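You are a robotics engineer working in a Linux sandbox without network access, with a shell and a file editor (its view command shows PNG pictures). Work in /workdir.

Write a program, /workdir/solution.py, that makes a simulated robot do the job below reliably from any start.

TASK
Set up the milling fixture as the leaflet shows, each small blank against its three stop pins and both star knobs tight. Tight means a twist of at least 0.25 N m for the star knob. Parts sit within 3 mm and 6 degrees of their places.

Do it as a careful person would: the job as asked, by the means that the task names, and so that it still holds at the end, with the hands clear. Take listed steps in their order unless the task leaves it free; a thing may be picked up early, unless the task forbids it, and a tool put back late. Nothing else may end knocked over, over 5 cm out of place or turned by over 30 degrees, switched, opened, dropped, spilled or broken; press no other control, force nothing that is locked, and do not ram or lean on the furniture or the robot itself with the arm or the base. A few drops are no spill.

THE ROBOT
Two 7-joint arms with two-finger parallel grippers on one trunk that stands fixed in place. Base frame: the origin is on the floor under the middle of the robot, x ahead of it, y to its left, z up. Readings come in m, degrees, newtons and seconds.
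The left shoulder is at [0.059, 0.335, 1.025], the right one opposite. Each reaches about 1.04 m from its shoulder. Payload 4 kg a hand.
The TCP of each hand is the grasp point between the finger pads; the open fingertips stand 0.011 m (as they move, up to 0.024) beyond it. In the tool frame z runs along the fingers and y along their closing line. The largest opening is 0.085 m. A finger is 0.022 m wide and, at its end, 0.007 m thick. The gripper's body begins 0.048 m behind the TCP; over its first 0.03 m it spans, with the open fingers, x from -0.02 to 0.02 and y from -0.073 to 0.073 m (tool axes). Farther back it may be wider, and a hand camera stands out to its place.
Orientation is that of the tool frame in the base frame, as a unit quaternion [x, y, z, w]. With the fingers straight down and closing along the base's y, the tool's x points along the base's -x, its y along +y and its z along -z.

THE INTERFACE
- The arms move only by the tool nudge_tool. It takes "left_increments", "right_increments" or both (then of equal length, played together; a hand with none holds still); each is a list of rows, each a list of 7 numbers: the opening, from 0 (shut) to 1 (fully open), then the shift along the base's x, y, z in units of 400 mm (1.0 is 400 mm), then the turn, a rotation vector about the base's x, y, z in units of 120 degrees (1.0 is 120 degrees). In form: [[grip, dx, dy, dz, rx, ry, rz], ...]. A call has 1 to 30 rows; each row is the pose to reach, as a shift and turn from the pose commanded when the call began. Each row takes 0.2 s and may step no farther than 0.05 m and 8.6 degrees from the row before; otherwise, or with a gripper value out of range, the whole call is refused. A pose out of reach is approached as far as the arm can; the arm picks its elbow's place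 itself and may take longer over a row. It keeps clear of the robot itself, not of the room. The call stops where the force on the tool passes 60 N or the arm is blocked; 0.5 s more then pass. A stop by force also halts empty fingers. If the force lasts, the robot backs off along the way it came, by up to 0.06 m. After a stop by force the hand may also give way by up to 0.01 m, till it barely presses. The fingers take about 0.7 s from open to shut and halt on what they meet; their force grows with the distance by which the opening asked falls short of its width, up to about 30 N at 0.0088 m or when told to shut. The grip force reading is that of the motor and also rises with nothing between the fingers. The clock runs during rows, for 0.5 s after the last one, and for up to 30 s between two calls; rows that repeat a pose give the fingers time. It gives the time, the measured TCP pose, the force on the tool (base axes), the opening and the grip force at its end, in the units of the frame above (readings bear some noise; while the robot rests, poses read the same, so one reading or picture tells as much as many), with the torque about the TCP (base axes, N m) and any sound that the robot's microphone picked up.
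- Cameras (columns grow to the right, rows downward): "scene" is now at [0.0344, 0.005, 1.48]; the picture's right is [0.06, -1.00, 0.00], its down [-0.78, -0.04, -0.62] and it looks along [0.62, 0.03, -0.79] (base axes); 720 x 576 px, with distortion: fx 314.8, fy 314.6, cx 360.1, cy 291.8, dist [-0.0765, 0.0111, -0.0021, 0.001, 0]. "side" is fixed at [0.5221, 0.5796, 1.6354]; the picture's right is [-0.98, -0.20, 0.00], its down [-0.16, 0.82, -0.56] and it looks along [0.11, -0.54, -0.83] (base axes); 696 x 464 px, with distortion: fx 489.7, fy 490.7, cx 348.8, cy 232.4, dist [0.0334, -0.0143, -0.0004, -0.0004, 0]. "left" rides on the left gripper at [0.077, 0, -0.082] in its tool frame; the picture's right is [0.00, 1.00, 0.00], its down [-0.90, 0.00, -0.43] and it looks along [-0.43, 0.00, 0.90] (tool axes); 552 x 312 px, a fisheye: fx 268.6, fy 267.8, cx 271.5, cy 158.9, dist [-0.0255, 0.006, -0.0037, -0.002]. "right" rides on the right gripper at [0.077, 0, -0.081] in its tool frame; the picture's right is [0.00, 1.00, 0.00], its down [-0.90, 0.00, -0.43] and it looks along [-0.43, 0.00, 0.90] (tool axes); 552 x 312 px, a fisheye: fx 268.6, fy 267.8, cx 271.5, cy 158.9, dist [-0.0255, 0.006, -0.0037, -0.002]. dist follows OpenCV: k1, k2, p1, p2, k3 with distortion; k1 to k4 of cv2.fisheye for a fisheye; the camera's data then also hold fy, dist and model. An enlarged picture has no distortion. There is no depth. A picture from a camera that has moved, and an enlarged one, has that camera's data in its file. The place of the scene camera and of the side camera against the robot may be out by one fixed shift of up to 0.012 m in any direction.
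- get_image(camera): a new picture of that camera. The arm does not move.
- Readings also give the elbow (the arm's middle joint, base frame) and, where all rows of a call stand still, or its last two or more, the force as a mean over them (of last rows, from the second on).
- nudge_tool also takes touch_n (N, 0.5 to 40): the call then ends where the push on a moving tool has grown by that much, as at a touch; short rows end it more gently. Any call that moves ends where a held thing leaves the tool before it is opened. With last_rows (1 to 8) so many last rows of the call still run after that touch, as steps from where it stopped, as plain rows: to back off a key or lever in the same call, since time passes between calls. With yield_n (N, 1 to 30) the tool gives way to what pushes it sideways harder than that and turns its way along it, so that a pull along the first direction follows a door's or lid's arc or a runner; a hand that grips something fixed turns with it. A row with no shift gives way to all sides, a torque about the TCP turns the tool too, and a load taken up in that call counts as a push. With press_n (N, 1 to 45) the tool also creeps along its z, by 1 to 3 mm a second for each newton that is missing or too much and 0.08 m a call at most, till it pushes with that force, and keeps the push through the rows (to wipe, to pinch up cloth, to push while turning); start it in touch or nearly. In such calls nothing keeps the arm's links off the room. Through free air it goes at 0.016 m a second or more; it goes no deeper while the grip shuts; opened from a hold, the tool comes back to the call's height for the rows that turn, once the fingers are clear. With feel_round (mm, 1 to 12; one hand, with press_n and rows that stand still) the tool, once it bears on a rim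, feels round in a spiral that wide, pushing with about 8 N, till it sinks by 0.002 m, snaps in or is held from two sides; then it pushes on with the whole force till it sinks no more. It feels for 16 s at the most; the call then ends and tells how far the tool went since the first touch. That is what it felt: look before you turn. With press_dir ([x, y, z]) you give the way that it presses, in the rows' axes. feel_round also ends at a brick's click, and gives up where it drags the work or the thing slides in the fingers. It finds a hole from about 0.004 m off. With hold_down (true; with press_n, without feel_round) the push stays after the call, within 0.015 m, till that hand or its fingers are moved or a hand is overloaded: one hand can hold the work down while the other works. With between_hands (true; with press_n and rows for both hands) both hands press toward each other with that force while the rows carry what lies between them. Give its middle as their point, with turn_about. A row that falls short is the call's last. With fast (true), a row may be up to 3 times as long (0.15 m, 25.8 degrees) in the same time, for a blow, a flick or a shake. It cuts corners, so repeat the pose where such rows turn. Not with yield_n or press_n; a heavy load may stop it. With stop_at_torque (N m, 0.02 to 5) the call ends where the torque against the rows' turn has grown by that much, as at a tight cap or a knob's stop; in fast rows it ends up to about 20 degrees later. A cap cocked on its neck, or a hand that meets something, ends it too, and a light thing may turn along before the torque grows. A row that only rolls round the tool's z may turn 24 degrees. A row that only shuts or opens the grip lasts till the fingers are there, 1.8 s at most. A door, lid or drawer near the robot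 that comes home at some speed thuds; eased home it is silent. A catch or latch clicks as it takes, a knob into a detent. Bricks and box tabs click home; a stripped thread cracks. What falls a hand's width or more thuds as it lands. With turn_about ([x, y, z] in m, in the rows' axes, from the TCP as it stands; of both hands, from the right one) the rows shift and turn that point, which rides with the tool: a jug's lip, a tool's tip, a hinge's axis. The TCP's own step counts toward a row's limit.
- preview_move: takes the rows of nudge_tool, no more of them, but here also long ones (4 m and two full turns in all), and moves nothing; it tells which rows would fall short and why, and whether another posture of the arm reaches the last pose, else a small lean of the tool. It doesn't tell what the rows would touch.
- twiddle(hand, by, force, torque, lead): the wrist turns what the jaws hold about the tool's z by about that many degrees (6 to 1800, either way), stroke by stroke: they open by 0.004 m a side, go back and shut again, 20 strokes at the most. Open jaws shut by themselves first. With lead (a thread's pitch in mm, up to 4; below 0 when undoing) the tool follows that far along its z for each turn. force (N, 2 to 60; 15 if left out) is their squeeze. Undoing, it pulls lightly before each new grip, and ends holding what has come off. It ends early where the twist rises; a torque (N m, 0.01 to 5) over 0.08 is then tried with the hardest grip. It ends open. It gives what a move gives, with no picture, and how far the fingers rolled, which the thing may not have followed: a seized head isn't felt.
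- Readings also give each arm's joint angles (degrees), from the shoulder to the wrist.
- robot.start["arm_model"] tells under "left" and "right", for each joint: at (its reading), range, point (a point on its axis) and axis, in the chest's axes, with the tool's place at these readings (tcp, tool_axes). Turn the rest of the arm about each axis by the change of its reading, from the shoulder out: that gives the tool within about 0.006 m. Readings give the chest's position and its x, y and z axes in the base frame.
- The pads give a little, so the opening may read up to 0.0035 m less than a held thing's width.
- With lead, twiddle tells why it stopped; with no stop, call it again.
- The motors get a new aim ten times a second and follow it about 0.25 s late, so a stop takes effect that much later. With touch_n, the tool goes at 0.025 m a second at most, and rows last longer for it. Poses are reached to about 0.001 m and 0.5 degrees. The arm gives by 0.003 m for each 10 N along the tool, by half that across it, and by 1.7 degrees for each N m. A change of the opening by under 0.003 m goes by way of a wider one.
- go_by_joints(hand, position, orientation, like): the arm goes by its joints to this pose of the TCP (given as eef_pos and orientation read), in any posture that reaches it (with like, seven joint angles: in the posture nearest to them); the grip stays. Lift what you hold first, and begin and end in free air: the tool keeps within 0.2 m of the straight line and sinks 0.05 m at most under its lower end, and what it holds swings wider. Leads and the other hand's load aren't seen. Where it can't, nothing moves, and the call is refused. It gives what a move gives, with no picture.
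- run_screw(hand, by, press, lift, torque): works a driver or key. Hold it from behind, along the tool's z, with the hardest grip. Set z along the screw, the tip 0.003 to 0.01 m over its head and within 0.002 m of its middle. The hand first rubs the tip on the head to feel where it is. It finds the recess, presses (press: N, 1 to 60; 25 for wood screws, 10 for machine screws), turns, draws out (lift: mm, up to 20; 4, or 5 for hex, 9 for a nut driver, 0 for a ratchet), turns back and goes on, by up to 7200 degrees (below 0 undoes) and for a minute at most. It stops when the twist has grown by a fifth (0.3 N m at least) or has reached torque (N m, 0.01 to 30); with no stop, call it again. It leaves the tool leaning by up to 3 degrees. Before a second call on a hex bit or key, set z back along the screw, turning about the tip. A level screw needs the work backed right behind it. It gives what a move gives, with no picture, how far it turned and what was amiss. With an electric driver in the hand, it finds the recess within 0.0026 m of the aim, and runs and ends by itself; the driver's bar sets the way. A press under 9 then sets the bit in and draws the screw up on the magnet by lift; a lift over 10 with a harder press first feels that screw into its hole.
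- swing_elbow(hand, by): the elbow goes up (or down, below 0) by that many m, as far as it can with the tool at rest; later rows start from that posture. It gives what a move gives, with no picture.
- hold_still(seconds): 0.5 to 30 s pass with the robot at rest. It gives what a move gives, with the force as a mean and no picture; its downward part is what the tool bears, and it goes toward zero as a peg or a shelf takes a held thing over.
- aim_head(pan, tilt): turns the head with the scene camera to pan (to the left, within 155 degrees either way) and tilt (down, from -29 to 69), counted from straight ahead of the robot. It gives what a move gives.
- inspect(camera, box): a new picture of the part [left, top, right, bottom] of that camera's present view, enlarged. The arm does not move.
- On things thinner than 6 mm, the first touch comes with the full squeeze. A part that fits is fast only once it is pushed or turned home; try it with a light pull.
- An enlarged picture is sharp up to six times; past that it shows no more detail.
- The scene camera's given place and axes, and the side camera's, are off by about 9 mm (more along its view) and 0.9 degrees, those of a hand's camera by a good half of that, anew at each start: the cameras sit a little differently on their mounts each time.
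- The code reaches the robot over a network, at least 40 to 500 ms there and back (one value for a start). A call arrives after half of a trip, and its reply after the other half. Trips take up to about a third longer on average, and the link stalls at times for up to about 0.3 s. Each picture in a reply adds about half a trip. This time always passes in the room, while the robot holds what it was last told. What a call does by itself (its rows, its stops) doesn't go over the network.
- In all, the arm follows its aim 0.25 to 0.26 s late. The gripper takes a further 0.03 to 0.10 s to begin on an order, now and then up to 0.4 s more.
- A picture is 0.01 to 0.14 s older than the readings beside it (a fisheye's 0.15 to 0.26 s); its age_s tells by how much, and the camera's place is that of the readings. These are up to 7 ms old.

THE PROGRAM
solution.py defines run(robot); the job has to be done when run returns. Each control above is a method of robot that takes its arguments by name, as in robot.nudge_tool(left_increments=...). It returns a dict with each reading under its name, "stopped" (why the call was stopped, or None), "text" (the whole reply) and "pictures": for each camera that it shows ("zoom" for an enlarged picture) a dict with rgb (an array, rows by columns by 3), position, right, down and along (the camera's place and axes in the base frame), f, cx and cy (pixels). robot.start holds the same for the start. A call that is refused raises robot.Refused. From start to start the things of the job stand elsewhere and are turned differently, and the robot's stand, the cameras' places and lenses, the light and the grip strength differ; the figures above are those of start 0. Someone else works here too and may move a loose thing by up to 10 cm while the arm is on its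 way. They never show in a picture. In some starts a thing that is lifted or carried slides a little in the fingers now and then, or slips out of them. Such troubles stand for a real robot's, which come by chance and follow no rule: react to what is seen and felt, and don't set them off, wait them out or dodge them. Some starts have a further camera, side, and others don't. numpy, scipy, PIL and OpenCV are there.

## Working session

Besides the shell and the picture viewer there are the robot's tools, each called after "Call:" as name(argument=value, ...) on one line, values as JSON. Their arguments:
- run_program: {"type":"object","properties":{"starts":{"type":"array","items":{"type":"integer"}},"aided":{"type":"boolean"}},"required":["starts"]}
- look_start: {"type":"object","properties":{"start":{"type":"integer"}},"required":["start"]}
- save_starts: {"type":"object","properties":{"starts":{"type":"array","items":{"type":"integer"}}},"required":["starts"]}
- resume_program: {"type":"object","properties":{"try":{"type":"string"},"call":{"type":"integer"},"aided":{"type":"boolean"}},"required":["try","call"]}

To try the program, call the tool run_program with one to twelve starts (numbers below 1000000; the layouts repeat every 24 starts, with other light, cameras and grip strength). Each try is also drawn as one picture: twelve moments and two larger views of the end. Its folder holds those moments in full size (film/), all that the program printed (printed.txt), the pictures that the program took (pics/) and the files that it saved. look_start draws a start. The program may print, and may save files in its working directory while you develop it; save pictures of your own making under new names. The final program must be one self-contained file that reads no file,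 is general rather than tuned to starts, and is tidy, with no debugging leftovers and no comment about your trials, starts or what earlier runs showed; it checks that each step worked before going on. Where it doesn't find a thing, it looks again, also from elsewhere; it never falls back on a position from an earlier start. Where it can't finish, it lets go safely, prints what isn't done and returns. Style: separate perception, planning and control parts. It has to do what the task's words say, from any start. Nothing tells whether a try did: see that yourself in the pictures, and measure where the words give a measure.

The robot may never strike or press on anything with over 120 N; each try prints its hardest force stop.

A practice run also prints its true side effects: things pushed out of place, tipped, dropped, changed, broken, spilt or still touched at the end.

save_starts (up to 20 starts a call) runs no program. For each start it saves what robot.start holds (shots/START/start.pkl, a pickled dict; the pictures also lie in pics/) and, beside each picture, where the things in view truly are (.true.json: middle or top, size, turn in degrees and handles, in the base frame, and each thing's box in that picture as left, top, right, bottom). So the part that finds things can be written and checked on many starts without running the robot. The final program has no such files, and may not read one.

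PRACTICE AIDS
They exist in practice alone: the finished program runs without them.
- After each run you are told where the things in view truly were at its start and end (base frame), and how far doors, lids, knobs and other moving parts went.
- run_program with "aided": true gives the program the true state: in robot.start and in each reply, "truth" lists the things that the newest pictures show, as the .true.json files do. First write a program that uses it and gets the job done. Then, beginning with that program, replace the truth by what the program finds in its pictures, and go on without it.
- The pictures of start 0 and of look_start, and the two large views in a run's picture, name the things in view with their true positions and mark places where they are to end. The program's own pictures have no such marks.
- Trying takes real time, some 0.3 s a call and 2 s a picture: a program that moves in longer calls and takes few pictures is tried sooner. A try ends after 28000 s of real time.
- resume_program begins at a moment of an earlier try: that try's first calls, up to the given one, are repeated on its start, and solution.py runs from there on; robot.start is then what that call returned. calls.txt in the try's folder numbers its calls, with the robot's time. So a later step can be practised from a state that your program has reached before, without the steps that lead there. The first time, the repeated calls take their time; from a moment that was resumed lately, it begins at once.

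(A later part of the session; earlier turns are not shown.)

Call:
run_program(starts=[24,49,50,51,52,53,54,55,56,57,58,59], aided=true)

```text
start 24: the program ran to its end; ended at 16 s after 6 calls; force stops 0; side effects: none; picture: runs/025_start24/film.png
truly, at the start (base frame, m): rest button middle [0.57, 0.342, 0.759], turned -76.0 degrees; rest button middle [0.581, 0.297, 0.759], turned -76.0 degrees; rest button middle [0.592, 0.253, 0.759], turned -76.0 degrees; rest button middle [0.614, 0.353, 0.759], turned -76.0 degrees; rest button middle [0.625, 0.308, 0.759], turned -76.0 degrees; rest button middle [0.636, 0.264, 0.759], turned -76.0 degrees; stop pin middle [0.548, -0.147, 0.767], turned -81.0 degrees; stop pin middle [0.555, -0.193, 0.767], turned -81.0 degrees; stop pin middle [0.563, -0.238, 0.767], turned -81.0 degrees; stop pin middle [0.594, -0.14, 0.767], turned -81.0 degrees; stop pin middle [0.601, -0.185, 0.767], turned -81.0 degrees; stop pin middle [0.608, -0.231, 0.767], turned -81.0 degrees; small blank middle [0.802, 0.229, 0.75], turned -87.0 degrees; bridge clamp middle [0.843, 0.314, 0.747], turned 28.0 degrees; thick washer middle [0.569, 0.07, 0.754], turned -105.0 degrees; small blank middle [0.742, -0.128, 0.75], turned -92.0 degrees
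truly, at the end (base frame, m): rest button middle [0.57, 0.342, 0.759], turned -76.0 degrees; rest button middle [0.581, 0.297, 0.759], turned -76.0 degrees; rest button middle [0.592, 0.253, 0.759], turned -76.0 degrees; rest button middle [0.614, 0.353, 0.759], turned -76.0 degrees; rest button middle [0.625, 0.308, 0.759], turned -76.0 degrees; rest button middle [0.636, 0.264, 0.759], turned -76.0 degrees; stop pin middle [0.548, -0.147, 0.767], turned -81.0 degrees; stop pin middle [0.555, -0.193, 0.767], turned -81.0 degrees; stop pin middle [0.563, -0.238, 0.767], turned -81.0 degrees; stop pin middle [0.594, -0.14, 0.767], turned -81.0 degrees; stop pin middle [0.601, -0.185, 0.767], turned -81.0 degrees; stop pin middle [0.608, -0.231, 0.767], turned -81.0 degrees; small blank middle [0.802, 0.229, 0.75], turned -87.0 degrees; bridge clamp middle [0.843, 0.314, 0.747], turned 28.0 degrees; thick washer middle [0.569, 0.07, 0.754], turned -105.0 degrees; small blank middle [0.742, -0.128, 0.75], turned -92.0 degrees
CRASH KeyError('left')
real 10s cpu 1s

start 49: the program ran to its end; ended at 2 s after 1 calls; force stops 0; side effects: none; picture: runs/025_start49/film.png
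truly, at the start (base frame, m): rest button middle [0.583, 0.357, 0.759], turned -94.0 degrees; rest button middle [0.579, 0.311, 0.759], turned -94.0 degrees; rest button middle [0.576, 0.265, 0.759], turned -94.0 degrees; rest button middle [0.629, 0.353, 0.759], turned -94.0 degrees; rest button middle [0.625, 0.308, 0.759], turned -94.0 degrees; rest button middle [0.622, 0.262, 0.759], turned -94.0 degrees; stop pin middle [0.562, -0.176, 0.767], turned -80.0 degrees; stop pin middle [0.57, -0.221, 0.767], turned -80.0 degrees; stop pin middle [0.578, -0.267, 0.767], turned -80.0 degrees; stop pin middle [0.607, -0.168, 0.767], turned -80.0 degrees; stop pin middle [0.615, -0.213, 0.767], turned -80.0 degrees; stop pin middle [0.624, -0.259, 0.767], turned -80.0 degrees; small blank middle [0.726, 0.21, 0.75], turned -88.0 degrees; bridge clamp middle [0.753, 0.302, 0.747], turned 25.0 degrees; thick washer middle [0.568, 0.083, 0.754], turned -102.0 degrees; small blank middle [0.73, -0.174, 0.75], turned -96.0 degrees
truly, at the end (base frame, m): rest button middle [0.583, 0.357, 0.759], turned -94.0 degrees; rest button middle [0.579, 0.311, 0.759], turned -94.0 degrees; rest button middle [0.576, 0.265, 0.759], turned -94.0 degrees; rest button middle [0.629, 0.353, 0.759], turned -94.0 degrees; rest button middle [0.625, 0.308, 0.759], turned -94.0 degrees; rest button middle [0.622, 0.262, 0.759], turned -94.0 degrees; stop pin middle [0.562, -0.176, 0.767], turned -80.0 degrees; stop pin middle [0.57, -0.221, 0.767], turned -80.0 degrees; stop pin middle [0.578, -0.267, 0.767], turned -80.0 degrees; stop pin middle [0.607, -0.168, 0.767], turned -80.0 degrees; stop pin middle [0.615, -0.213, 0.767], turned -80.0 degrees; stop pin middle [0.624, -0.259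, 0.767], turned -80.0 degrees; small blank middle [0.726, 0.21, 0.75], turned -88.0 degrees; bridge clamp middle [0.753, 0.302, 0.747], turned 25.0 degrees; thick washer middle [0.568, 0.083, 0.754], turned -102.0 degrees; small blank middle [0.73, -0.174, 0.75], turned -96.0 degrees
Stopped, as the left hand could not be turned round. Not fitted: 6 x rest button, 6 x stop pin, 2 x small blank, 2 x bridge clamp, 2 x thick washer, 2 x star knob
real 1s cpu 0s

start 50: the program ran to its end; ended at 18 s after 7 calls; force stops 0; side effects: none; picture: runs/025_start50/film.png
truly, at the start (base frame, m): rest button middle [0.577, 0.335, 0.759], turned -82.0 degrees; rest button middle [0.583, 0.29, 0.759], turned -82.0 degrees; rest button middle [0.59, 0.244, 0.759], turned -82.0 degrees; rest button middle [0.622, 0.342, 0.759], turned -82.0 degrees; rest button middle [0.629, 0.296, 0.759], turned -82.0 degrees; rest button middle [0.635, 0.251, 0.759], turned -82.0 degrees; stop pin middle [0.564, -0.178, 0.767], turned -76.0 degrees; stop pin middle [0.575, -0.223, 0.767], turned -76.0 degrees; stop pin middle [0.586, -0.268, 0.767], turned -76.0 degrees; stop pin middle [0.608, -0.167, 0.767], turned -76.0 degrees; stop pin middle [0.62, -0.212, 0.767], turned -76.0 degrees; stop pin middle [0.631, -0.256, 0.767], turned -76.0 degrees; small blank middle [0.772, 0.183, 0.75], turned -91.0 degrees; bridge clamp middle [0.766, 0.341, 0.747], turned 30.0 degrees; thick washer middle [0.553, 0.047, 0.754], turned -92.0 degrees; small blank middle [0.773, -0.157, 0.75], turned -105.0 degrees
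truly, at the end (base frame, m): rest button middle [0.577, 0.335, 0.759], turned -82.0 degrees; rest button middle [0.583, 0.29, 0.759], turned -82.0 degrees; rest button middle [0.59, 0.244, 0.759], turned -82.0 degrees; rest button middle [0.622, 0.342, 0.759], turned -82.0 degrees; rest button middle [0.629, 0.296, 0.759], turned -82.0 degrees; rest button middle [0.635, 0.251, 0.759], turned -82.0 degrees; stop pin middle [0.564, -0.178, 0.767], turned -76.0 degrees; stop pin middle [0.575, -0.223, 0.767], turned -76.0 degrees; stop pin middle [0.586, -0.268, 0.767], turned -76.0 degrees; stop pin middle [0.608, -0.167, 0.767], turned -76.0 degrees; stop pin middle [0.62, -0.212, 0.767], turned -76.0 degrees; stop pin middle [0.631, -0.256, 0.767], turned -76.0 degrees; small blank middle [0.772, 0.183, 0.75], turned -91.0 degrees; bridge clamp middle [0.766, 0.341, 0.747], turned 30.0 degrees; thick washer middle [0.553, 0.047, 0.754], turned -92.0 degrees; small blank middle [0.773, -0.157, 0.75], turned -105.0 degrees
CRASH KeyError('left')
real 10s cpu 1s

start 51: the program ran to its end; ended at 18 s after 7 calls; force stops 0; side effects: none; picture: runs/025_start51/film.png
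truly, at the start (base frame, m): rest button middle [0.572, 0.35, 0.759], turned -78.0 degrees; rest button middle [0.581, 0.305, 0.759], turned -78.0 degrees; rest button middle [0.591, 0.26, 0.759], turned -78.0 degrees; rest button middle [0.617, 0.359, 0.759], turned -78.0 degrees; rest button middle [0.627, 0.314, 0.759], turned -78.0 degrees; rest button middle [0.636, 0.269, 0.759], turned -78.0 degrees; stop pin middle [0.545, -0.161, 0.767], turned -86.0 degrees; stop pin middle [0.549, -0.206, 0.767], turned -86.0 degrees; stop pin middle [0.552, -0.252, 0.767], turned -86.0 degrees; stop pin middle [0.591, -0.157, 0.767], turned -86.0 degrees; stop pin middle [0.594, -0.203, 0.767], turned -86.0 degrees; stop pin middle [0.598, -0.249, 0.767], turned -86.0 degrees; small blank middle [0.773, 0.219, 0.75], turned -108.0 degrees; bridge clamp middle [0.796, 0.354, 0.747], turned -11.0 degrees; thick washer middle [0.609, 0.07, 0.754], turned -97.0 degrees; small blank middle [0.798, -0.132, 0.75], turned -99.0 degrees
truly, at the end (base frame, m): rest button middle [0.572, 0.35, 0.759], turned -78.0 degrees; rest button middle [0.581, 0.305, 0.759], turned -78.0 degrees; rest button middle [0.591, 0.26, 0.759], turned -78.0 degrees; rest button middle [0.617, 0.359, 0.759], turned -78.0 degrees; rest button middle [0.627, 0.314, 0.759], turned -78.0 degrees; rest button middle [0.636, 0.269, 0.759], turned -78.0 degrees; stop pin middle [0.545, -0.161, 0.767], turned -86.0 degrees; stop pin middle [0.549, -0.206, 0.767], turned -86.0 degrees; stop pin middle [0.552, -0.252, 0.767], turned -86.0 degrees; stop pin middle [0.591, -0.157, 0.767], turned -86.0 degrees; stop pin middle [0.594, -0.203, 0.767], turned -86.0 degrees; stop pin middle [0.598, -0.249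, 0.767], turned -86.0 degrees; small blank middle [0.773, 0.219, 0.75], turned -108.0 degrees; bridge clamp middle [0.796, 0.354, 0.747], turned -11.0 degrees; thick washer middle [0.609, 0.07, 0.754], turned -97.0 degrees; small blank middle [0.798, -0.132, 0.75], turned -99.0 degrees
CRASH KeyError('left')
real 10s cpu 1s

start 52: the program ran to its end; ended at 2 s after 1 calls; force stops 0; side effects: none; picture: runs/025_start52/film.png
truly, at the start (base frame, m): rest button middle [0.583, 0.341, 0.759], turned -105.0 degrees; rest button middle [0.571, 0.297, 0.759], turned -105.0 degrees; rest button middle [0.559, 0.253, 0.759], turned -105.0 degrees; rest button middle [0.628, 0.329, 0.759], turned -105.0 degrees; rest button middle [0.616, 0.285, 0.759], turned -105.0 degrees; rest button middle [0.603, 0.241, 0.759], turned -105.0 degrees; stop pin middle [0.561, -0.156, 0.767], turned -93.0 degrees; stop pin middle [0.558, -0.202, 0.767], turned -93.0 degrees; stop pin middle [0.556, -0.248, 0.767], turned -93.0 degrees; stop pin middle [0.607, -0.158, 0.767], turned -93.0 degrees; stop pin middle [0.604, -0.204, 0.767], turned -93.0 degrees; stop pin middle [0.602, -0.25, 0.767], turned -93.0 degrees; small blank middle [0.738, 0.227, 0.75], turned -111.0 degrees; bridge clamp middle [0.822, 0.307, 0.747], turned 13.0 degrees; thick washer middle [0.546, 0.075, 0.754], turned -92.0 degrees; small blank middle [0.772, -0.156, 0.75], turned -100.0 degrees
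truly, at the end (base frame, m): rest button middle [0.583, 0.341, 0.759], turned -105.0 degrees; rest button middle [0.571, 0.297, 0.759], turned -105.0 degrees; rest button middle [0.559, 0.253, 0.759], turned -105.0 degrees; rest button middle [0.628, 0.329, 0.759], turned -105.0 degrees; rest button middle [0.616, 0.285, 0.759], turned -105.0 degrees; rest button middle [0.603, 0.241, 0.759], turned -105.0 degrees; stop pin middle [0.561, -0.156, 0.767], turned -93.0 degrees; stop pin middle [0.558, -0.202, 0.767], turned -93.0 degrees; stop pin middle [0.556, -0.248, 0.767], turned -93.0 degrees; stop pin middle [0.607, -0.158, 0.767], turned -93.0 degrees; stop pin middle [0.604, -0.204, 0.767], turned -93.0 degrees; stop pin middle [0.602, -0.25, 0.767], turned -93.0 degrees; small blank middle [0.738, 0.227, 0.75], turned -111.0 degrees; bridge clamp middle [0.822, 0.307, 0.747], turned 13.0 degrees; thick washer middle [0.546, 0.075, 0.754], turned -92.0 degrees; small blank middle [0.772, -0.156, 0.75], turned -100.0 degrees
Stopped, as the left hand could not be turned round. Not fitted: 6 x rest button, 6 x stop pin, 2 x small blank, 2 x bridge clamp, 2 x thick washer, 2 x star knob
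real 1s cpu 0s

start 53: the program ran to its end; ended at 25 s after 7 calls; force stops 0; side effects: none; picture: runs/025_start53/film.png
truly, at the start (base frame, m): rest button middle [0.583, 0.333, 0.759], turned -103.0 degrees; rest button middle [0.573, 0.288, 0.759], turned -103.0 degrees; rest button middle [0.563, 0.244, 0.759], turned -103.0 degrees; rest button middle [0.628, 0.323, 0.759], turned -103.0 degrees; rest button middle [0.618, 0.278, 0.759], turned -103.0 degrees; rest button middle [0.608, 0.234, 0.759], turned -103.0 degrees; stop pin middle [0.643, -0.128, 0.767], turned -92.0 degrees; stop pin middle [0.642, -0.174, 0.767], turned -92.0 degrees; stop pin middle [0.64, -0.22, 0.767], turned -92.0 degrees; stop pin middle [0.689, -0.13, 0.767], turned -92.0 degrees; stop pin middle [0.688, -0.176, 0.767], turned -92.0 degrees; stop pin middle [0.686, -0.222, 0.767], turned -92.0 degrees; small blank middle [0.862, 0.225, 0.75], turned -119.0 degrees; bridge clamp middle [0.721, 0.282, 0.747], turned 35.0 degrees; thick washer middle [0.57, 0.054, 0.754], turned -69.0 degrees; small blank middle [0.859, -0.148, 0.75], turned -118.0 degrees
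truly, at the end (base frame, m): rest button middle [0.583, 0.333, 0.759], turned -103.0 degrees; rest button middle [0.573, 0.288, 0.759], turned -103.0 degrees; rest button middle [0.563, 0.244, 0.759], turned -103.0 degrees; rest button middle [0.628, 0.323, 0.759], turned -103.0 degrees; rest button middle [0.618, 0.278, 0.759], turned -103.0 degrees; rest button middle [0.608, 0.234, 0.759], turned -103.0 degrees; stop pin middle [0.643, -0.128, 0.767], turned -92.0 degrees; stop pin middle [0.642, -0.174, 0.767], turned -92.0 degrees; stop pin middle [0.64, -0.22, 0.767], turned -92.0 degrees; stop pin middle [0.689, -0.13, 0.767], turned -92.0 degrees; stop pin middle [0.688, -0.176, 0.767], turned -92.0 degrees; stop pin middle [0.686, -0.222, 0.767], turned -92.0 degrees; small blank middle [0.862, 0.225, 0.75], turned -119.0 degrees; bridge clamp middle [0.721, 0.282, 0.747], turned 35.0 degrees; thick washer middle [0.57, 0.054, 0.754], turned -69.0 degrees; small blank middle [0.859, -0.148, 0.75], turned -118.0 degrees
CRASH KeyError('left')
real 13s cpu 1s

start 54: the program ran to its end; ended at 22 s after 7 calls; force stops 0; side effects: none; picture: runs/025_start54/film.png
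truly, at the start (base frame, m): rest button middle [0.611, 0.323, 0.759], turned -101.0 degrees; rest button middle [0.602, 0.278, 0.759], turned -101.0 degrees; rest button middle [0.593, 0.233, 0.759], turned -101.0 degrees; rest button middle [0.656, 0.314, 0.759], turned -101.0 degrees; rest button middle [0.647, 0.269, 0.759], turned -101.0 degrees; rest button middle [0.639, 0.224, 0.759], turned -101.0 degrees; stop pin middle [0.54, -0.139, 0.767], turned -88.0 degrees; stop pin middle [0.542, -0.185, 0.767], turned -88.0 degrees; stop pin middle [0.543, -0.231, 0.767], turned -88.0 degrees; stop pin middle [0.586, -0.138, 0.767], turned -88.0 degrees; stop pin middle [0.587, -0.184, 0.767], turned -88.0 degrees; stop pin middle [0.589, -0.23, 0.767], turned -88.0 degrees; small blank middle [0.794, 0.184, 0.75], turned -98.0 degrees; bridge clamp middle [0.853, 0.286, 0.747], turned 32.0 degrees; thick washer middle [0.585, 0.047, 0.754], turned -104.0 degrees; small blank middle [0.702, -0.149, 0.75], turned -110.0 degrees
truly, at the end (base frame, m): rest button middle [0.611, 0.323, 0.759], turned -101.0 degrees; rest button middle [0.602, 0.278, 0.759], turned -101.0 degrees; rest button middle [0.593, 0.233, 0.759], turned -101.0 degrees; rest button middle [0.656, 0.314, 0.759], turned -101.0 degrees; rest button middle [0.647, 0.269, 0.759], turned -101.0 degrees; rest button middle [0.639, 0.224, 0.759], turned -101.0 degrees; stop pin middle [0.54, -0.139, 0.767], turned -88.0 degrees; stop pin middle [0.542, -0.185, 0.767], turned -88.0 degrees; stop pin middle [0.543, -0.231, 0.767], turned -88.0 degrees; stop pin middle [0.586, -0.138, 0.767], turned -88.0 degrees; stop pin middle [0.587, -0.184, 0.767], turned -88.0 degrees; stop pin middle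 [0.589, -0.23, 0.767], turned -88.0 degrees; small blank middle [0.794, 0.184, 0.75], turned -98.0 degrees; bridge clamp middle [0.853, 0.286, 0.747], turned 32.0 degrees; thick washer middle [0.585, 0.047, 0.754], turned -104.0 degrees; small blank middle [0.702, -0.149, 0.75], turned -110.0 degrees
CRASH KeyError('left')
real 12s cpu 1s

start 55: the program ran to its end; ended at 17 s after 7 calls; force stops 0; side effects: none; picture: runs/025_start55/film.png
truly, at the start (base frame, m): rest button middle [0.642, 0.379, 0.759], turned -93.0 degrees; rest button middle [0.639, 0.333, 0.759], turned -93.0 degrees; rest button middle [0.637, 0.288, 0.759], turned -93.0 degrees; rest button middle [0.688, 0.377, 0.759], turned -93.0 degrees; rest button middle [0.685, 0.331, 0.759], turned -93.0 degrees; rest button middle [0.683, 0.285, 0.759], turned -93.0 degrees; stop pin middle [0.581, -0.16, 0.767], turned -99.0 degrees; stop pin middle [0.574, -0.205, 0.767], turned -99.0 degrees; stop pin middle [0.566, -0.251, 0.767], turned -99.0 degrees; stop pin middle [0.626, -0.167, 0.767], turned -99.0 degrees; stop pin middle [0.619, -0.213, 0.767], turned -99.0 degrees; stop pin middle [0.612, -0.258, 0.767], turned -99.0 degrees; small blank middle [0.888, 0.214, 0.75], turned -126.0 degrees; bridge clamp middle [0.855, 0.343, 0.747], turned -14.0 degrees; thick washer middle [0.595, 0.059, 0.754], turned -121.0 degrees; small blank middle [0.719, -0.162, 0.75], turned -87.0 degrees
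truly, at the end (base frame, m): rest button middle [0.642, 0.379, 0.759], turned -93.0 degrees; rest button middle [0.639, 0.333, 0.759], turned -93.0 degrees; rest button middle [0.637, 0.288, 0.759], turned -93.0 degrees; rest button middle [0.688, 0.377, 0.759], turned -93.0 degrees; rest button middle [0.685, 0.331, 0.759], turned -93.0 degrees; rest button middle [0.683, 0.285, 0.759], turned -93.0 degrees; stop pin middle [0.581, -0.16, 0.767], turned -99.0 degrees; stop pin middle [0.574, -0.205, 0.767], turned -99.0 degrees; stop pin middle [0.566, -0.251, 0.767], turned -99.0 degrees; stop pin middle [0.626, -0.167, 0.767], turned -99.0 degrees; stop pin middle [0.619, -0.213, 0.767], turned -99.0 degrees; stop pin middle [0.612, -0.258, 0.767], turned -99.0 degrees; small blank middle [0.888, 0.214, 0.75], turned -126.0 degrees; bridge clamp middle [0.855, 0.343, 0.747], turned -14.0 degrees; thick washer middle [0.595, 0.059, 0.754], turned -121.0 degrees; small blank middle [0.719, -0.162, 0.75], turned -87.0 degrees
CRASH KeyError('left')
real 10s cpu 1s

start 56: the program ran to its end; ended at 16 s after 6 calls; force stops 0; side effects: none; picture: runs/025_start56/film.png
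truly, at the start (base frame, m): rest button middle [0.592, 0.301, 0.759], turned -74.0 degrees; rest button middle [0.605, 0.256, 0.759], turned -74.0 degrees; rest button middle [0.618, 0.212, 0.759], turned -74.0 degrees; rest button middle [0.637, 0.313, 0.759], turned -74.0 degrees; rest button middle [0.649, 0.269, 0.759], turned -74.0 degrees; rest button middle [0.662, 0.225, 0.759], turned -74.0 degrees; stop pin middle [0.565, -0.168, 0.767], turned -74.0 degrees; stop pin middle [0.578, -0.212, 0.767], turned -74.0 degrees; stop pin middle [0.591, -0.256, 0.767], turned -74.0 degrees; stop pin middle [0.609, -0.155, 0.767], turned -74.0 degrees; stop pin middle [0.622, -0.199, 0.767], turned -74.0 degrees; stop pin middle [0.636, -0.243, 0.767], turned -74.0 degrees; small blank middle [0.762, 0.237, 0.75], turned -92.0 degrees; bridge clamp middle [0.76, 0.34, 0.747], turned -31.0 degrees; thick washer middle [0.57, 0.044, 0.754], turned -90.0 degrees; small blank middle [0.787, -0.151, 0.75], turned -110.0 degrees
truly, at the end (base frame, m): rest button middle [0.592, 0.301, 0.759], turned -74.0 degrees; rest button middle [0.605, 0.256, 0.759], turned -74.0 degrees; rest button middle [0.618, 0.212, 0.759], turned -74.0 degrees; rest button middle [0.637, 0.313, 0.759], turned -74.0 degrees; rest button middle [0.649, 0.269, 0.759], turned -74.0 degrees; rest button middle [0.662, 0.225, 0.759], turned -74.0 degrees; stop pin middle [0.565, -0.168, 0.767], turned -74.0 degrees; stop pin middle [0.578, -0.212, 0.767], turned -74.0 degrees; stop pin middle [0.591, -0.256, 0.767], turned -74.0 degrees; stop pin middle [0.609, -0.155, 0.767], turned -74.0 degrees; stop pin middle [0.622, -0.199, 0.767], turned -74.0 degrees; stop pin middle [0.636, -0.243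, 0.767], turned -74.0 degrees; small blank middle [0.762, 0.237, 0.75], turned -92.0 degrees; bridge clamp middle [0.76, 0.34, 0.747], turned -31.0 degrees; thick washer middle [0.57, 0.044, 0.754], turned -90.0 degrees; small blank middle [0.787, -0.151, 0.75], turned -110.0 degrees
CRASH KeyError('left')
real 10s cpu 1s

start 57: the program ran to its end; ended at 16 s after 6 calls; force stops 0; side effects: none; picture: runs/025_start57/film.png
truly, at the start (base frame, m): rest button middle [0.554, 0.316, 0.759], turned -86.0 degrees; rest button middle [0.557, 0.27, 0.759], turned -86.0 degrees; rest button middle [0.56, 0.224, 0.759], turned -86.0 degrees; rest button middle [0.6, 0.319, 0.759], turned -86.0 degrees; rest button middle [0.603, 0.273, 0.759], turned -86.0 degrees; rest button middle [0.606, 0.228, 0.759], turned -86.0 degrees; stop pin middle [0.602, -0.202, 0.767], turned -66.0 degrees; stop pin middle [0.62, -0.244, 0.767], turned -66.0 degrees; stop pin middle [0.639, -0.287, 0.767], turned -66.0 degrees; stop pin middle [0.644, -0.184, 0.767], turned -66.0 degrees; stop pin middle [0.663, -0.226, 0.767], turned -66.0 degrees; stop pin middle [0.681, -0.268, 0.767], turned -66.0 degrees; small blank middle [0.754, 0.222, 0.75], turned -115.0 degrees; bridge clamp middle [0.715, 0.347, 0.747], turned 2.0 degrees; thick washer middle [0.609, 0.057, 0.754], turned -81.0 degrees; small blank middle [0.842, -0.167, 0.75], turned -98.0 degrees
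truly, at the end (base frame, m): rest button middle [0.554, 0.316, 0.759], turned -86.0 degrees; rest button middle [0.557, 0.27, 0.759], turned -86.0 degrees; rest button middle [0.56, 0.224, 0.759], turned -86.0 degrees; rest button middle [0.6, 0.319, 0.759], turned -86.0 degrees; rest button middle [0.603, 0.273, 0.759], turned -86.0 degrees; rest button middle [0.606, 0.228, 0.759], turned -86.0 degrees; stop pin middle [0.602, -0.202, 0.767], turned -66.0 degrees; stop pin middle [0.62, -0.244, 0.767], turned -66.0 degrees; stop pin middle [0.639, -0.287, 0.767], turned -66.0 degrees; stop pin middle [0.644, -0.184, 0.767], turned -66.0 degrees; stop pin middle [0.663, -0.226, 0.767], turned -66.0 degrees; stop pin middle [0.681, -0.268, 0.767], turned -66.0 degrees; small blank middle [0.754, 0.222, 0.75], turned -115.0 degrees; bridge clamp middle [0.715, 0.347, 0.747], turned 2.0 degrees; thick washer middle [0.609, 0.057, 0.754], turned -81.0 degrees; small blank middle [0.842, -0.167, 0.75], turned -98.0 degrees
CRASH KeyError('left')
real 10s cpu 1s

start 58: the program ran to its end; ended at 19 s after 7 calls; force stops 0; side effects: none; picture: runs/025_start58/film.png
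truly, at the start (base frame, m): rest button middle [0.598, 0.349, 0.759], turned -115.0 degrees; rest button middle [0.578, 0.307, 0.759], turned -115.0 degrees; rest button middle [0.558, 0.266, 0.759], turned -115.0 degrees; rest button middle [0.639, 0.329, 0.759], turned -115.0 degrees; rest button middle [0.62, 0.287, 0.759], turned -115.0 degrees; rest button middle [0.6, 0.246, 0.759], turned -115.0 degrees; stop pin middle [0.577, -0.188, 0.767], turned -82.0 degrees; stop pin middle [0.583, -0.233, 0.767], turned -82.0 degrees; stop pin middle [0.589, -0.279, 0.767], turned -82.0 degrees; stop pin middle [0.622, -0.182, 0.767], turned -82.0 degrees; stop pin middle [0.629, -0.227, 0.767], turned -82.0 degrees; stop pin middle [0.635, -0.273, 0.767], turned -82.0 degrees; small blank middle [0.778, 0.249, 0.75], turned -100.0 degrees; bridge clamp middle [0.791, 0.354, 0.747], turned 24.0 degrees; thick washer middle [0.619, 0.056, 0.754], turned -88.0 degrees; small blank middle [0.766, -0.124, 0.75], turned -119.0 degrees
truly, at the end (base frame, m): rest button middle [0.598, 0.349, 0.759], turned -115.0 degrees; rest button middle [0.578, 0.307, 0.759], turned -115.0 degrees; rest button middle [0.558, 0.266, 0.759], turned -115.0 degrees; rest button middle [0.639, 0.329, 0.759], turned -115.0 degrees; rest button middle [0.62, 0.287, 0.759], turned -115.0 degrees; rest button middle [0.6, 0.246, 0.759], turned -115.0 degrees; stop pin middle [0.577, -0.188, 0.767], turned -82.0 degrees; stop pin middle [0.583, -0.233, 0.767], turned -82.0 degrees; stop pin middle [0.589, -0.279, 0.767], turned -82.0 degrees; stop pin middle [0.622, -0.182, 0.767], turned -82.0 degrees; stop pin middle [0.629, -0.227, 0.767], turned -82.0 degrees; stop pin middle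 [0.635, -0.273, 0.767], turned -82.0 degrees; small blank middle [0.778, 0.249, 0.75], turned -100.0 degrees; bridge clamp middle [0.791, 0.354, 0.747], turned 24.0 degrees; thick washer middle [0.619, 0.056, 0.754], turned -88.0 degrees; small blank middle [0.766, -0.124, 0.75], turned -119.0 degrees
CRASH KeyError('left')
real 11s cpu 1s

start 59: the program ran to its end; ended at 23 s after 7 calls; force stops 0; side effects: none; picture: runs/025_start59/film.png
truly, at the start (base frame, m): rest button middle [0.556, 0.334, 0.759], turned -81.0 degrees; rest button middle [0.562, 0.288, 0.759], turned -81.0 degrees; rest button middle [0.569, 0.243, 0.759], turned -81.0 degrees; rest button middle [0.601, 0.34, 0.759], turned -81.0 degrees; rest button middle [0.608, 0.295, 0.759], turned -81.0 degrees; rest button middle [0.615, 0.249, 0.759], turned -81.0 degrees; stop pin middle [0.597, -0.183, 0.767], turned -63.0 degrees; stop pin middle [0.618, -0.224, 0.767], turned -63.0 degrees; stop pin middle [0.639, -0.265, 0.767], turned -63.0 degrees; stop pin middle [0.638, -0.162, 0.767], turned -63.0 degrees; stop pin middle [0.659, -0.203, 0.767], turned -63.0 degrees; stop pin middle [0.68, -0.244, 0.767], turned -63.0 degrees; small blank middle [0.729, 0.21, 0.75], turned -95.0 degrees; bridge clamp middle [0.725, 0.294, 0.747], turned 3.0 degrees; thick washer middle [0.543, 0.074, 0.754], turned -91.0 degrees; small blank middle [0.825, -0.162, 0.75], turned -90.0 degrees
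truly, at the end (base frame, m): rest button middle [0.556, 0.334, 0.759], turned -81.0 degrees; rest button middle [0.562, 0.288, 0.759], turned -81.0 degrees; rest button middle [0.569, 0.243, 0.759], turned -81.0 degrees; rest button middle [0.601, 0.34, 0.759], turned -81.0 degrees; rest button middle [0.608, 0.295, 0.759], turned -81.0 degrees; rest button middle [0.615, 0.249, 0.759], turned -81.0 degrees; stop pin middle [0.597, -0.183, 0.767], turned -63.0 degrees; stop pin middle [0.618, -0.224, 0.767], turned -63.0 degrees; stop pin middle [0.639, -0.265, 0.767], turned -63.0 degrees; stop pin middle [0.638, -0.162, 0.767], turned -63.0 degrees; stop pin middle [0.659, -0.203, 0.767], turned -63.0 degrees; stop pin middle [0.68, -0.244, 0.767], turned -63.0 degrees; small blank middle [0.729, 0.21, 0.75], turned -95.0 degrees; bridge clamp middle [0.725, 0.294, 0.747], turned 3.0 degrees; thick washer middle [0.543, 0.074, 0.754], turned -91.0 degrees; small blank middle [0.825, -0.162, 0.75], turned -90.0 degrees
CRASH KeyError('left')
real 12s cpu 1s
```

```bash
cd /workdir; ls; ls runs | tail -20; cat runs/025_start49/trace.txt | head -40; cat runs/025_start50/trace.txt | tail -30; cat dev/wrap.py
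```

```text
__pycache__
dev
pics
runs
shots
solution.py
src
start0
021_start25
021_start26
021_start29
021_start30
021_start33
022_start33
023_start33
024_start26
025_start24
025_start49
025_start50
025_start51
025_start52
025_start53
025_start54
025_start55
025_start56
025_start57
025_start58
025_start59
>> turn_hands_round
1 t2.3 l  n25 g85 d[-19.9  99.4 -22.5]  <512.2 384.6 1014.8 h-119.0 t0.3> F [ 0.3  0.2 -0.4] T [-0.02, 0.02, 0.02] w85.4/0 q [33, 67, 118, 87, -65, 117, -175]  ['left hand out of reach, approached as far as the arm can: row 8 (row 8: joint 6, 7 at its end (1 is at the shoulder); short by 0.002 m and 4.0 degrees)']
      truth rest button [0.583, 0.357, 0.759] yaw -94.0 tilt 0 
      truth rest button [0.579, 0.311, 0.759] yaw -94.0 tilt 0 
      truth rest button [0.576, 0.265, 0.759] yaw -94.0 tilt 0 
      truth rest button [0.629, 0.353, 0.759] yaw -94.0 tilt 0 
      truth rest button [0.625, 0.308, 0.759] yaw -94.0 tilt 0 
      truth rest button [0.622, 0.262, 0.759] yaw -94.0 tilt 0 
      truth stop pin [0.562, -0.176, 0.767] yaw -80.0 tilt 0 
      truth stop pin [0.57, -0.221, 0.767] yaw -80.0 tilt 0 
      truth stop pin [0.578, -0.267, 0.767] yaw -80.0 tilt 0 
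      truth stop pin [0.607, -0.168, 0.767] yaw -80.0 tilt 0 
      truth stop pin [0.615, -0.213, 0.767] yaw -80.0 tilt 0 
      truth stop pin [0.624, -0.259, 0.767] yaw -80.0 tilt 0 
      truth small blank [0.726, 0.21, 0.75] yaw -88.0 tilt 0 
      truth bridge clamp [0.753, 0.302, 0.747] yaw 25.0 tilt 0 
      truth thick washer [0.568, 0.083, 0.754] yaw -102.0 tilt 0 
      truth small blank [0.73, -0.174, 0.75] yaw -96.0 tilt 0 
!! turn_hands_round Trouble the left hand could not be turned round
>> report 
      truth stop pin [0.586, -0.268, 0.767] yaw -76.0 tilt 0 
      truth stop pin [0.608, -0.167, 0.767] yaw -76.0 tilt 0 
      truth stop pin [0.62, -0.212, 0.767] yaw -76.0 tilt 0 
      truth stop pin [0.631, -0.256, 0.767] yaw -76.0 tilt 0 
      truth small blank [0.772, 0.183, 0.75] yaw -91.0 tilt 0 
      truth bridge clamp [0.766, 0.341, 0.747] yaw 30.0 tilt 0 
      truth thick washer [0.553, 0.047, 0.754] yaw -92.0 tilt 0 
      truth small blank [0.773, -0.157, 0.75] yaw -105.0 tilt 0 
2 t7.5 l go_by_joints n1 g0 d[0 0 0]  <500.3 450.0 999.9 h15.2 t14.9> F [ 0.8 -1.1  0.4] T [-0.01, -0.01, 0.0] w85.3/0 q [-16, 12, -1, 102, 0, 49, 0]  
3 t13.1 r  n25 g85 d[ -19.9 -292.3  -29.4]  <499.7 -450.6 1001.3 h-15.1 t14.9> F [0.7 0.  0.5] T [-0.01, 0.04, -0.01] w85.1/0 q [-9, 12, 7, 102, -2, 49, 2]  
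>> measure_plate
6 t17.6 l  n15 g85 d[ 208.5 -335.1  -78.7]  <707.0 114.8 920.8 h-0.4 t25.0> F [ 0.3 -0.1  0.1] T [0.02, -0.01, 0.02] w85.3/0 q [22, 41, 0, 75, 14, 41, -31]  
Traceback (most recent call last):
  File "solution.py", line 1966, in run
    try: globals().get('_main', _run0)(_Robot(robot))
         ~~~~~~~~~~~~~~~~~~~~~~~~~~~~~^^^^^^^^^^^^^^^
  File "solution.py", line 1825, in run
    job.measure_plate()
    ~~~~~~~~~~~~~~~~~^^
  File "solution.py", line 1860, in g
    try: r = f(*a, **k)
             ~^^^^^^^^^
  File "solution.py", line 1595, in measure_plate
    new.append(sight_rings(side, self.cameras.hand(arm, origin(plate), 115), plate))
                                 ~~~~~~~~~~~~~~~~~^^^^^^^^^^^^^^^^^^^^^^^^^
  File "solution.py", line 1936, in h
    v = hv(s, arm, *a); _VIEWS[v._id] = _VIEWS[v._id][:2] + (v.hidden,) + _VIEWS[v._id][3:]; hd = _JOB[0].hands[arm.side].held
                                                                                                  ~~~~~~~~~~~~~^^^^^^^^^^
KeyError: 'left'



# ---------------- development harness (not part of the final program) ----------------
import pickle as _pk, time as _time, traceback as _tb, sys as _sys
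np.set_printoptions(precision=1, suppress=True, linewidth=200)
_LOG = []; _VIEWS = []; _FILE = [None]; _N = [0]
def _p(*a):
    if _FILE[0] is None: _FILE[0] = open('trace.txt', 'w')
    print(*a, file=_FILE[0], flush=True)
def _fmt(x):
    if isinstance(x, np.ndarray) and x.shape == (4, 4):
        return f'<{x[0,3]:.1f} {x[1,3]:.1f} {x[2,3]:.1f} h{heading(x):.1f} t{np.degrees(np.arccos(min(1,abs(x[2,2])))):.1f}>'
    if isinstance(x, Thing): return x.kind.name + _fmt(x.pose)
    if isinstance(x, Kind): return x.name
    if isinstance(x, View): return f'view{getattr(x, "_id", "")}'
    if isinstance(x, Arm): return x.side
    if isinstance(x, (float, np.floating)): return f'{x:.2f}'
    if isinstance(x, (tuple, list)): return '(' + ', '.join(map(_fmt, x[:8])) + (' ...%d' % len(x) if len(x) > 8 else '') + ')' if len(x) < 5 and not any(isinstance(t, Thing) for t in x) else f'[{len(x)}]'
    if isinstance(x, dict): return str({k: _fmt(v) for k, v in x.items()})
    if isinstance(x, np.ndarray): return str(x) if x.size < 7 else f'arr{x.shape}'
    if hasattr(x, '__dataclass_fields__'): return type(x).__name__ + '(' + ', '.join(_fmt(getattr(x, k)) for k in x.__dataclass_fields__) + ')'
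    return repr(x) if isinstance(x, (int, str, bool, type(None), np.bool_, np.integer)) else ''
def _trace(owner, name):
    f = owner.get(name) if isinstance(owner, dict) else getattr(owner, name, None)
    if f is None: return
    def g(*a, **k):
        t = _time.process_time()
        if not isinstance(owner, dict): _p('>>', name, *[_fmt(x) for x in a[1:]])
        try: r = f(*a, **k)
        except Trouble as e:
            _p('!!', name, type(e).__name__, e); raise
        if isinstance(owner, dict) or r is not None: _p('  =', name, *[_fmt(x) for x in a], '->', _fmt(r), f'{_time.process_time()-t:.1f}s')
        return r
    if isinstance(owner, dict): owner[name] = g
    else: setattr(owner, name, g)
class _Robot:
    def __init__(s, r): s._r = r; s.start = r.start; s.Refused = r.Refused; s._truth = {}
    def __getattr__(s, name):
        f = getattr(s._r, name)
        def g(**k):
            _inject(k); r = f(**k); _N[0] += 1
            if 't' in r and name != 'aim_head':
                h = k.get('hand') or ('left' if 'left_increments' in k else 'right' if 'right_increments' in k else s._h); s._h = h
                rows = k.get(h + '_increments', [[0]*7]); o = {a: b for a, b in k.items() if 'increments' not in a and name != 'go_by_joints'}
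                T = shift(*np.array(r[h+'_eef_pos'])*1000); T[:3,:3] = Rotation.from_quat(r[h+'_orientation']).as_matrix()
                extra = [l for l in r['text'].split('\n') if not l.startswith(('left_', 'right_', 'chest', 'head', 't:')) and 'joints allow' not in l]
                _p(f'{_N[0]} t{r["t"]} {h[0]} {"" if name=="nudge_tool" else name} n{len(rows)} g{rows[-1][0]*85:.0f} d{np.array(rows[-1][1:4])*400}', o or '', _fmt(T), 'F', np.array(r.get(h+'_mean force', r[h+'_force'])), 'T', r[h+'_wrist_torque'], f'w{r[h+"_gripper_width"]*1000:.1f}/{r[h+"_gripper_force"]:.0f}', ('q %s' % [int(v) for v in r[h+'_joint angles']]) if len(rows) > 12 or name != 'nudge_tool' else '', ('STOP ' + r['stopped'].split(': ', 1)[-1].replace('the force on the tool changed by as much as was asked', 'touch').split('; the commanded')[0]) if r['stopped'] else '', [l for l in extra if l != r['stopped']] or '')
            for i, t in enumerate(r.get('truth') or []):
                key = (t['name'], tuple(t['centre']), t.get('tilt'))
                if not any(k[0] == key[0] and np.abs(np.subtract(k[1], key[1])).max() < (0.0005 if 'blank' in k[0] and k[1][2] > .78 else 0.0015) and abs((k[2] or 0) - (key[2] or 0)) < 2 for k in s._truth):
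                    s._truth[key] = 1
                    _p('      truth', t['name'], t['centre'], 'yaw', t.get('yaw'), 'tilt', t.get('tilt'), {a: b for a, b in t.items() if a not in ('name', 'centre', 'yaw', 'tilt', 'size', 'foot_top_z', 'box')} or '')
            if name == 'inspect': _LOG.append(r['pictures']['zoom'])
            return r
        return g
def _install():
    enlarge = Cameras.enlarge
    def e(s, *a):
        v = enlarge(s, *a); v._id = len(_VIEWS); _VIEWS.append((_LOG[-1], v.pose, v.hidden, a[0], _N[0])); return v
    Cameras.enlarge = e
    for n in _FUNCS: _trace(globals(), n)
    for c in _CLASSES:
        c = globals().get(c)
        for n in list(vars(c)) if c else []:
            if callable(vars(c)[n]) and not n.startswith('_') and n not in _QUIET and not isinstance(vars(c)[n], staticmethod): _trace(c, n)
    init = Survey.__init__
    def si(s, *a, **k):
        loc = globals()['locate']; globals()['locate'] = _locate0
        try: init(s, *a, **k)
        finally: globals()['locate'] = loc
        _p('  survey', _fmt(a[0]), ' '.join(_fmt(t) for t in s.things if t.kind not in (PIN, BUTTON, RIB)), sum(t.kind is BUTTON for t in s.things), sum(t.kind is PIN for t in s.things))
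    Survey.__init__ = si
    fr = sight_rings
    def fr2(*a):
        loc = globals()['locate']; globals()['locate'] = _locate0
        try: return fr(*a)
        finally: globals()['locate'] = loc
    globals()['sight_rings'] = fr2
    ff = find_flat
    def ff2(*a):
        loc = globals()['locate']; globals()['locate'] = _locate0
        try: return ff(*a)
        finally: globals()['locate'] = loc
    globals()['find_flat'] = ff2
    rg = registered
    def rg2(*a):
        loc = globals()['locate']; globals()['locate'] = _locate0
        try: v = rg(*a); _p('  = registered', (origin(v.pose) - origin(a[0].pose))[:2]); return v
        finally: globals()['locate'] = loc
    globals()['registered'] = rg2
    ji = Job.__init__
    def j(s, *a): ji(s, *a); _JOB.append(s)
    Job.__init__ = j
    def snap(name):
        f = getattr(Job, name)
        def g(s, *a):
            _SNAP[_N[0]] = dict(loose=_pack(s.loose), placed=_pack(s.placed), fitted=_pack(s.fitted)); _p('## snapshot', _N[0], len(s.placed), len(s.fitted))
            if name == 'fit' and _DROP.get(a[1].kind):
                _ARM[0] = a[0].side if _DROP[a[1].kind].pop(0) else None
            return f(s, *a)
        setattr(Job, name, g)
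    snap('fit'); snap('advance')
    hv = Cameras.hand
    def h(s, arm, *a):
        v = hv(s, arm, *a); _VIEWS[v._id] = _VIEWS[v._id][:2] + (v.hidden,) + _VIEWS[v._id][3:]; hd = _JOB[0].hands[arm.side].held
        _TOOLS[v._id] = (arm.pose, arm.width, hd and _pack([hd])[0]); return v
    Cameras.hand = h
_SNAP = {}; _TOOLS = {}; _DROP = {}; _ARM = [None]; _RNG = np.random.default_rng()
def _inject(k):
    if not _ARM[0] or 'touch_n' in k: return
    h = _JOB[0].hands[_ARM[0]]; rows = k.get(_ARM[0] + '_increments')
    if h.held and rows and len(rows) > 6 and np.linalg.norm(rows[-1][1:3]) > 0.1:
        i = _RNG.integers(0, len(rows) - 2); _ARM[0] = None; _p('## DROP row', i, 'of', len(rows))
        rows += [list(rows[-1]) for _ in range(min(3, 30 - len(rows)))]
        for r in rows[i:i + 3]: r[0] = (h.arm.width + 12) / 85
        rows += [[0.0] + rows[-1][1:]] * min(3, 30 - len(rows))
def _pack(things): return [(t.kind.name, t.kind.length, t.kind.width, t.kind.height, t.pose.copy()) for t in things]
def _unpack(items):
    known = {k.name: k for k in list(globals().values())[::-1] if isinstance(k, Kind)}
    return [Thing(known.get(n) or Kind(n, l, w, h, 1), p) for n, l, w, h, p in items]
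def _restore(robot, state):
    robot.start = {**robot.start, 'pictures': {n: {**p, 'rgb': np.zeros(p['rgb'], np.uint8)} for n, p in state['lenses'].items()}}
    job = Job(robot); job.plate = state['plate']; job.cameras.mounts = state['mounts']; job.hands = {s: Hand(a, job.cameras, job.plate) for s, a in job.arms.items()}; _N[0] = state['call']
    job.loose = _unpack(state['loose']); job.steps = leaflet_steps(job.plate)
    same = lambda items: [g for s in job.steps for g in s if any(np.allclose(g.pose, t.pose) for t in _unpack(items))]
    job.placed = same(state['placed']); job.fitted = same(state.get('fitted', []))
    for a in job.arms.values(): a.opening = 0.0 if a.read('gripper_force') > 10 else min(85.0, a.width)
    return job
_JOB = []; _locate0 = locate
_FUNCS = ['locate', 'calibrate_hands', 'plan_drag', 'spot_fallen', 'locate_fallen', 'settled', 'plan_rescue', 'find_flat', 'plan_sweep', 'press_on_pins']
_CLASSES = ['Job', 'Hand']; _QUIET = ['obstacles', 'look', 'stock', 'use', 'open', 'note', 'close_views', 'view_from', 'overviews', 'sight_plate', 'release', 'check_hold', 'park', 'travel', 'rise']
_run0 = run
def run(robot):
    _install(); t0 = _time.time()
    try: globals().get('_main', _run0)(_Robot(robot))
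    except Exception as e: print('CRASH', repr(e)[:100]); _p(_tb.format_exc())
    finally:
        j = _JOB[0] if _JOB else None
        _pk.dump(dict(views=[({**p, 'rgb': cv2.imencode('.png', p['rgb'])[1]}, pose, np.packbits(h), n, c) for p, pose, h, n, c in _VIEWS], plate=j and j.plate, mounts=j and j.cameras.mounts, snap=_SNAP, tools=_TOOLS, lenses=j and {n: {**p, 'rgb': p['rgb'].shape} for n, p in j.cameras.lenses.items()}), open('log.pkl', 'wb'))
        print(f'real {_time.time()-t0:.0f}s cpu {_time.process_time():.0f}s')
```

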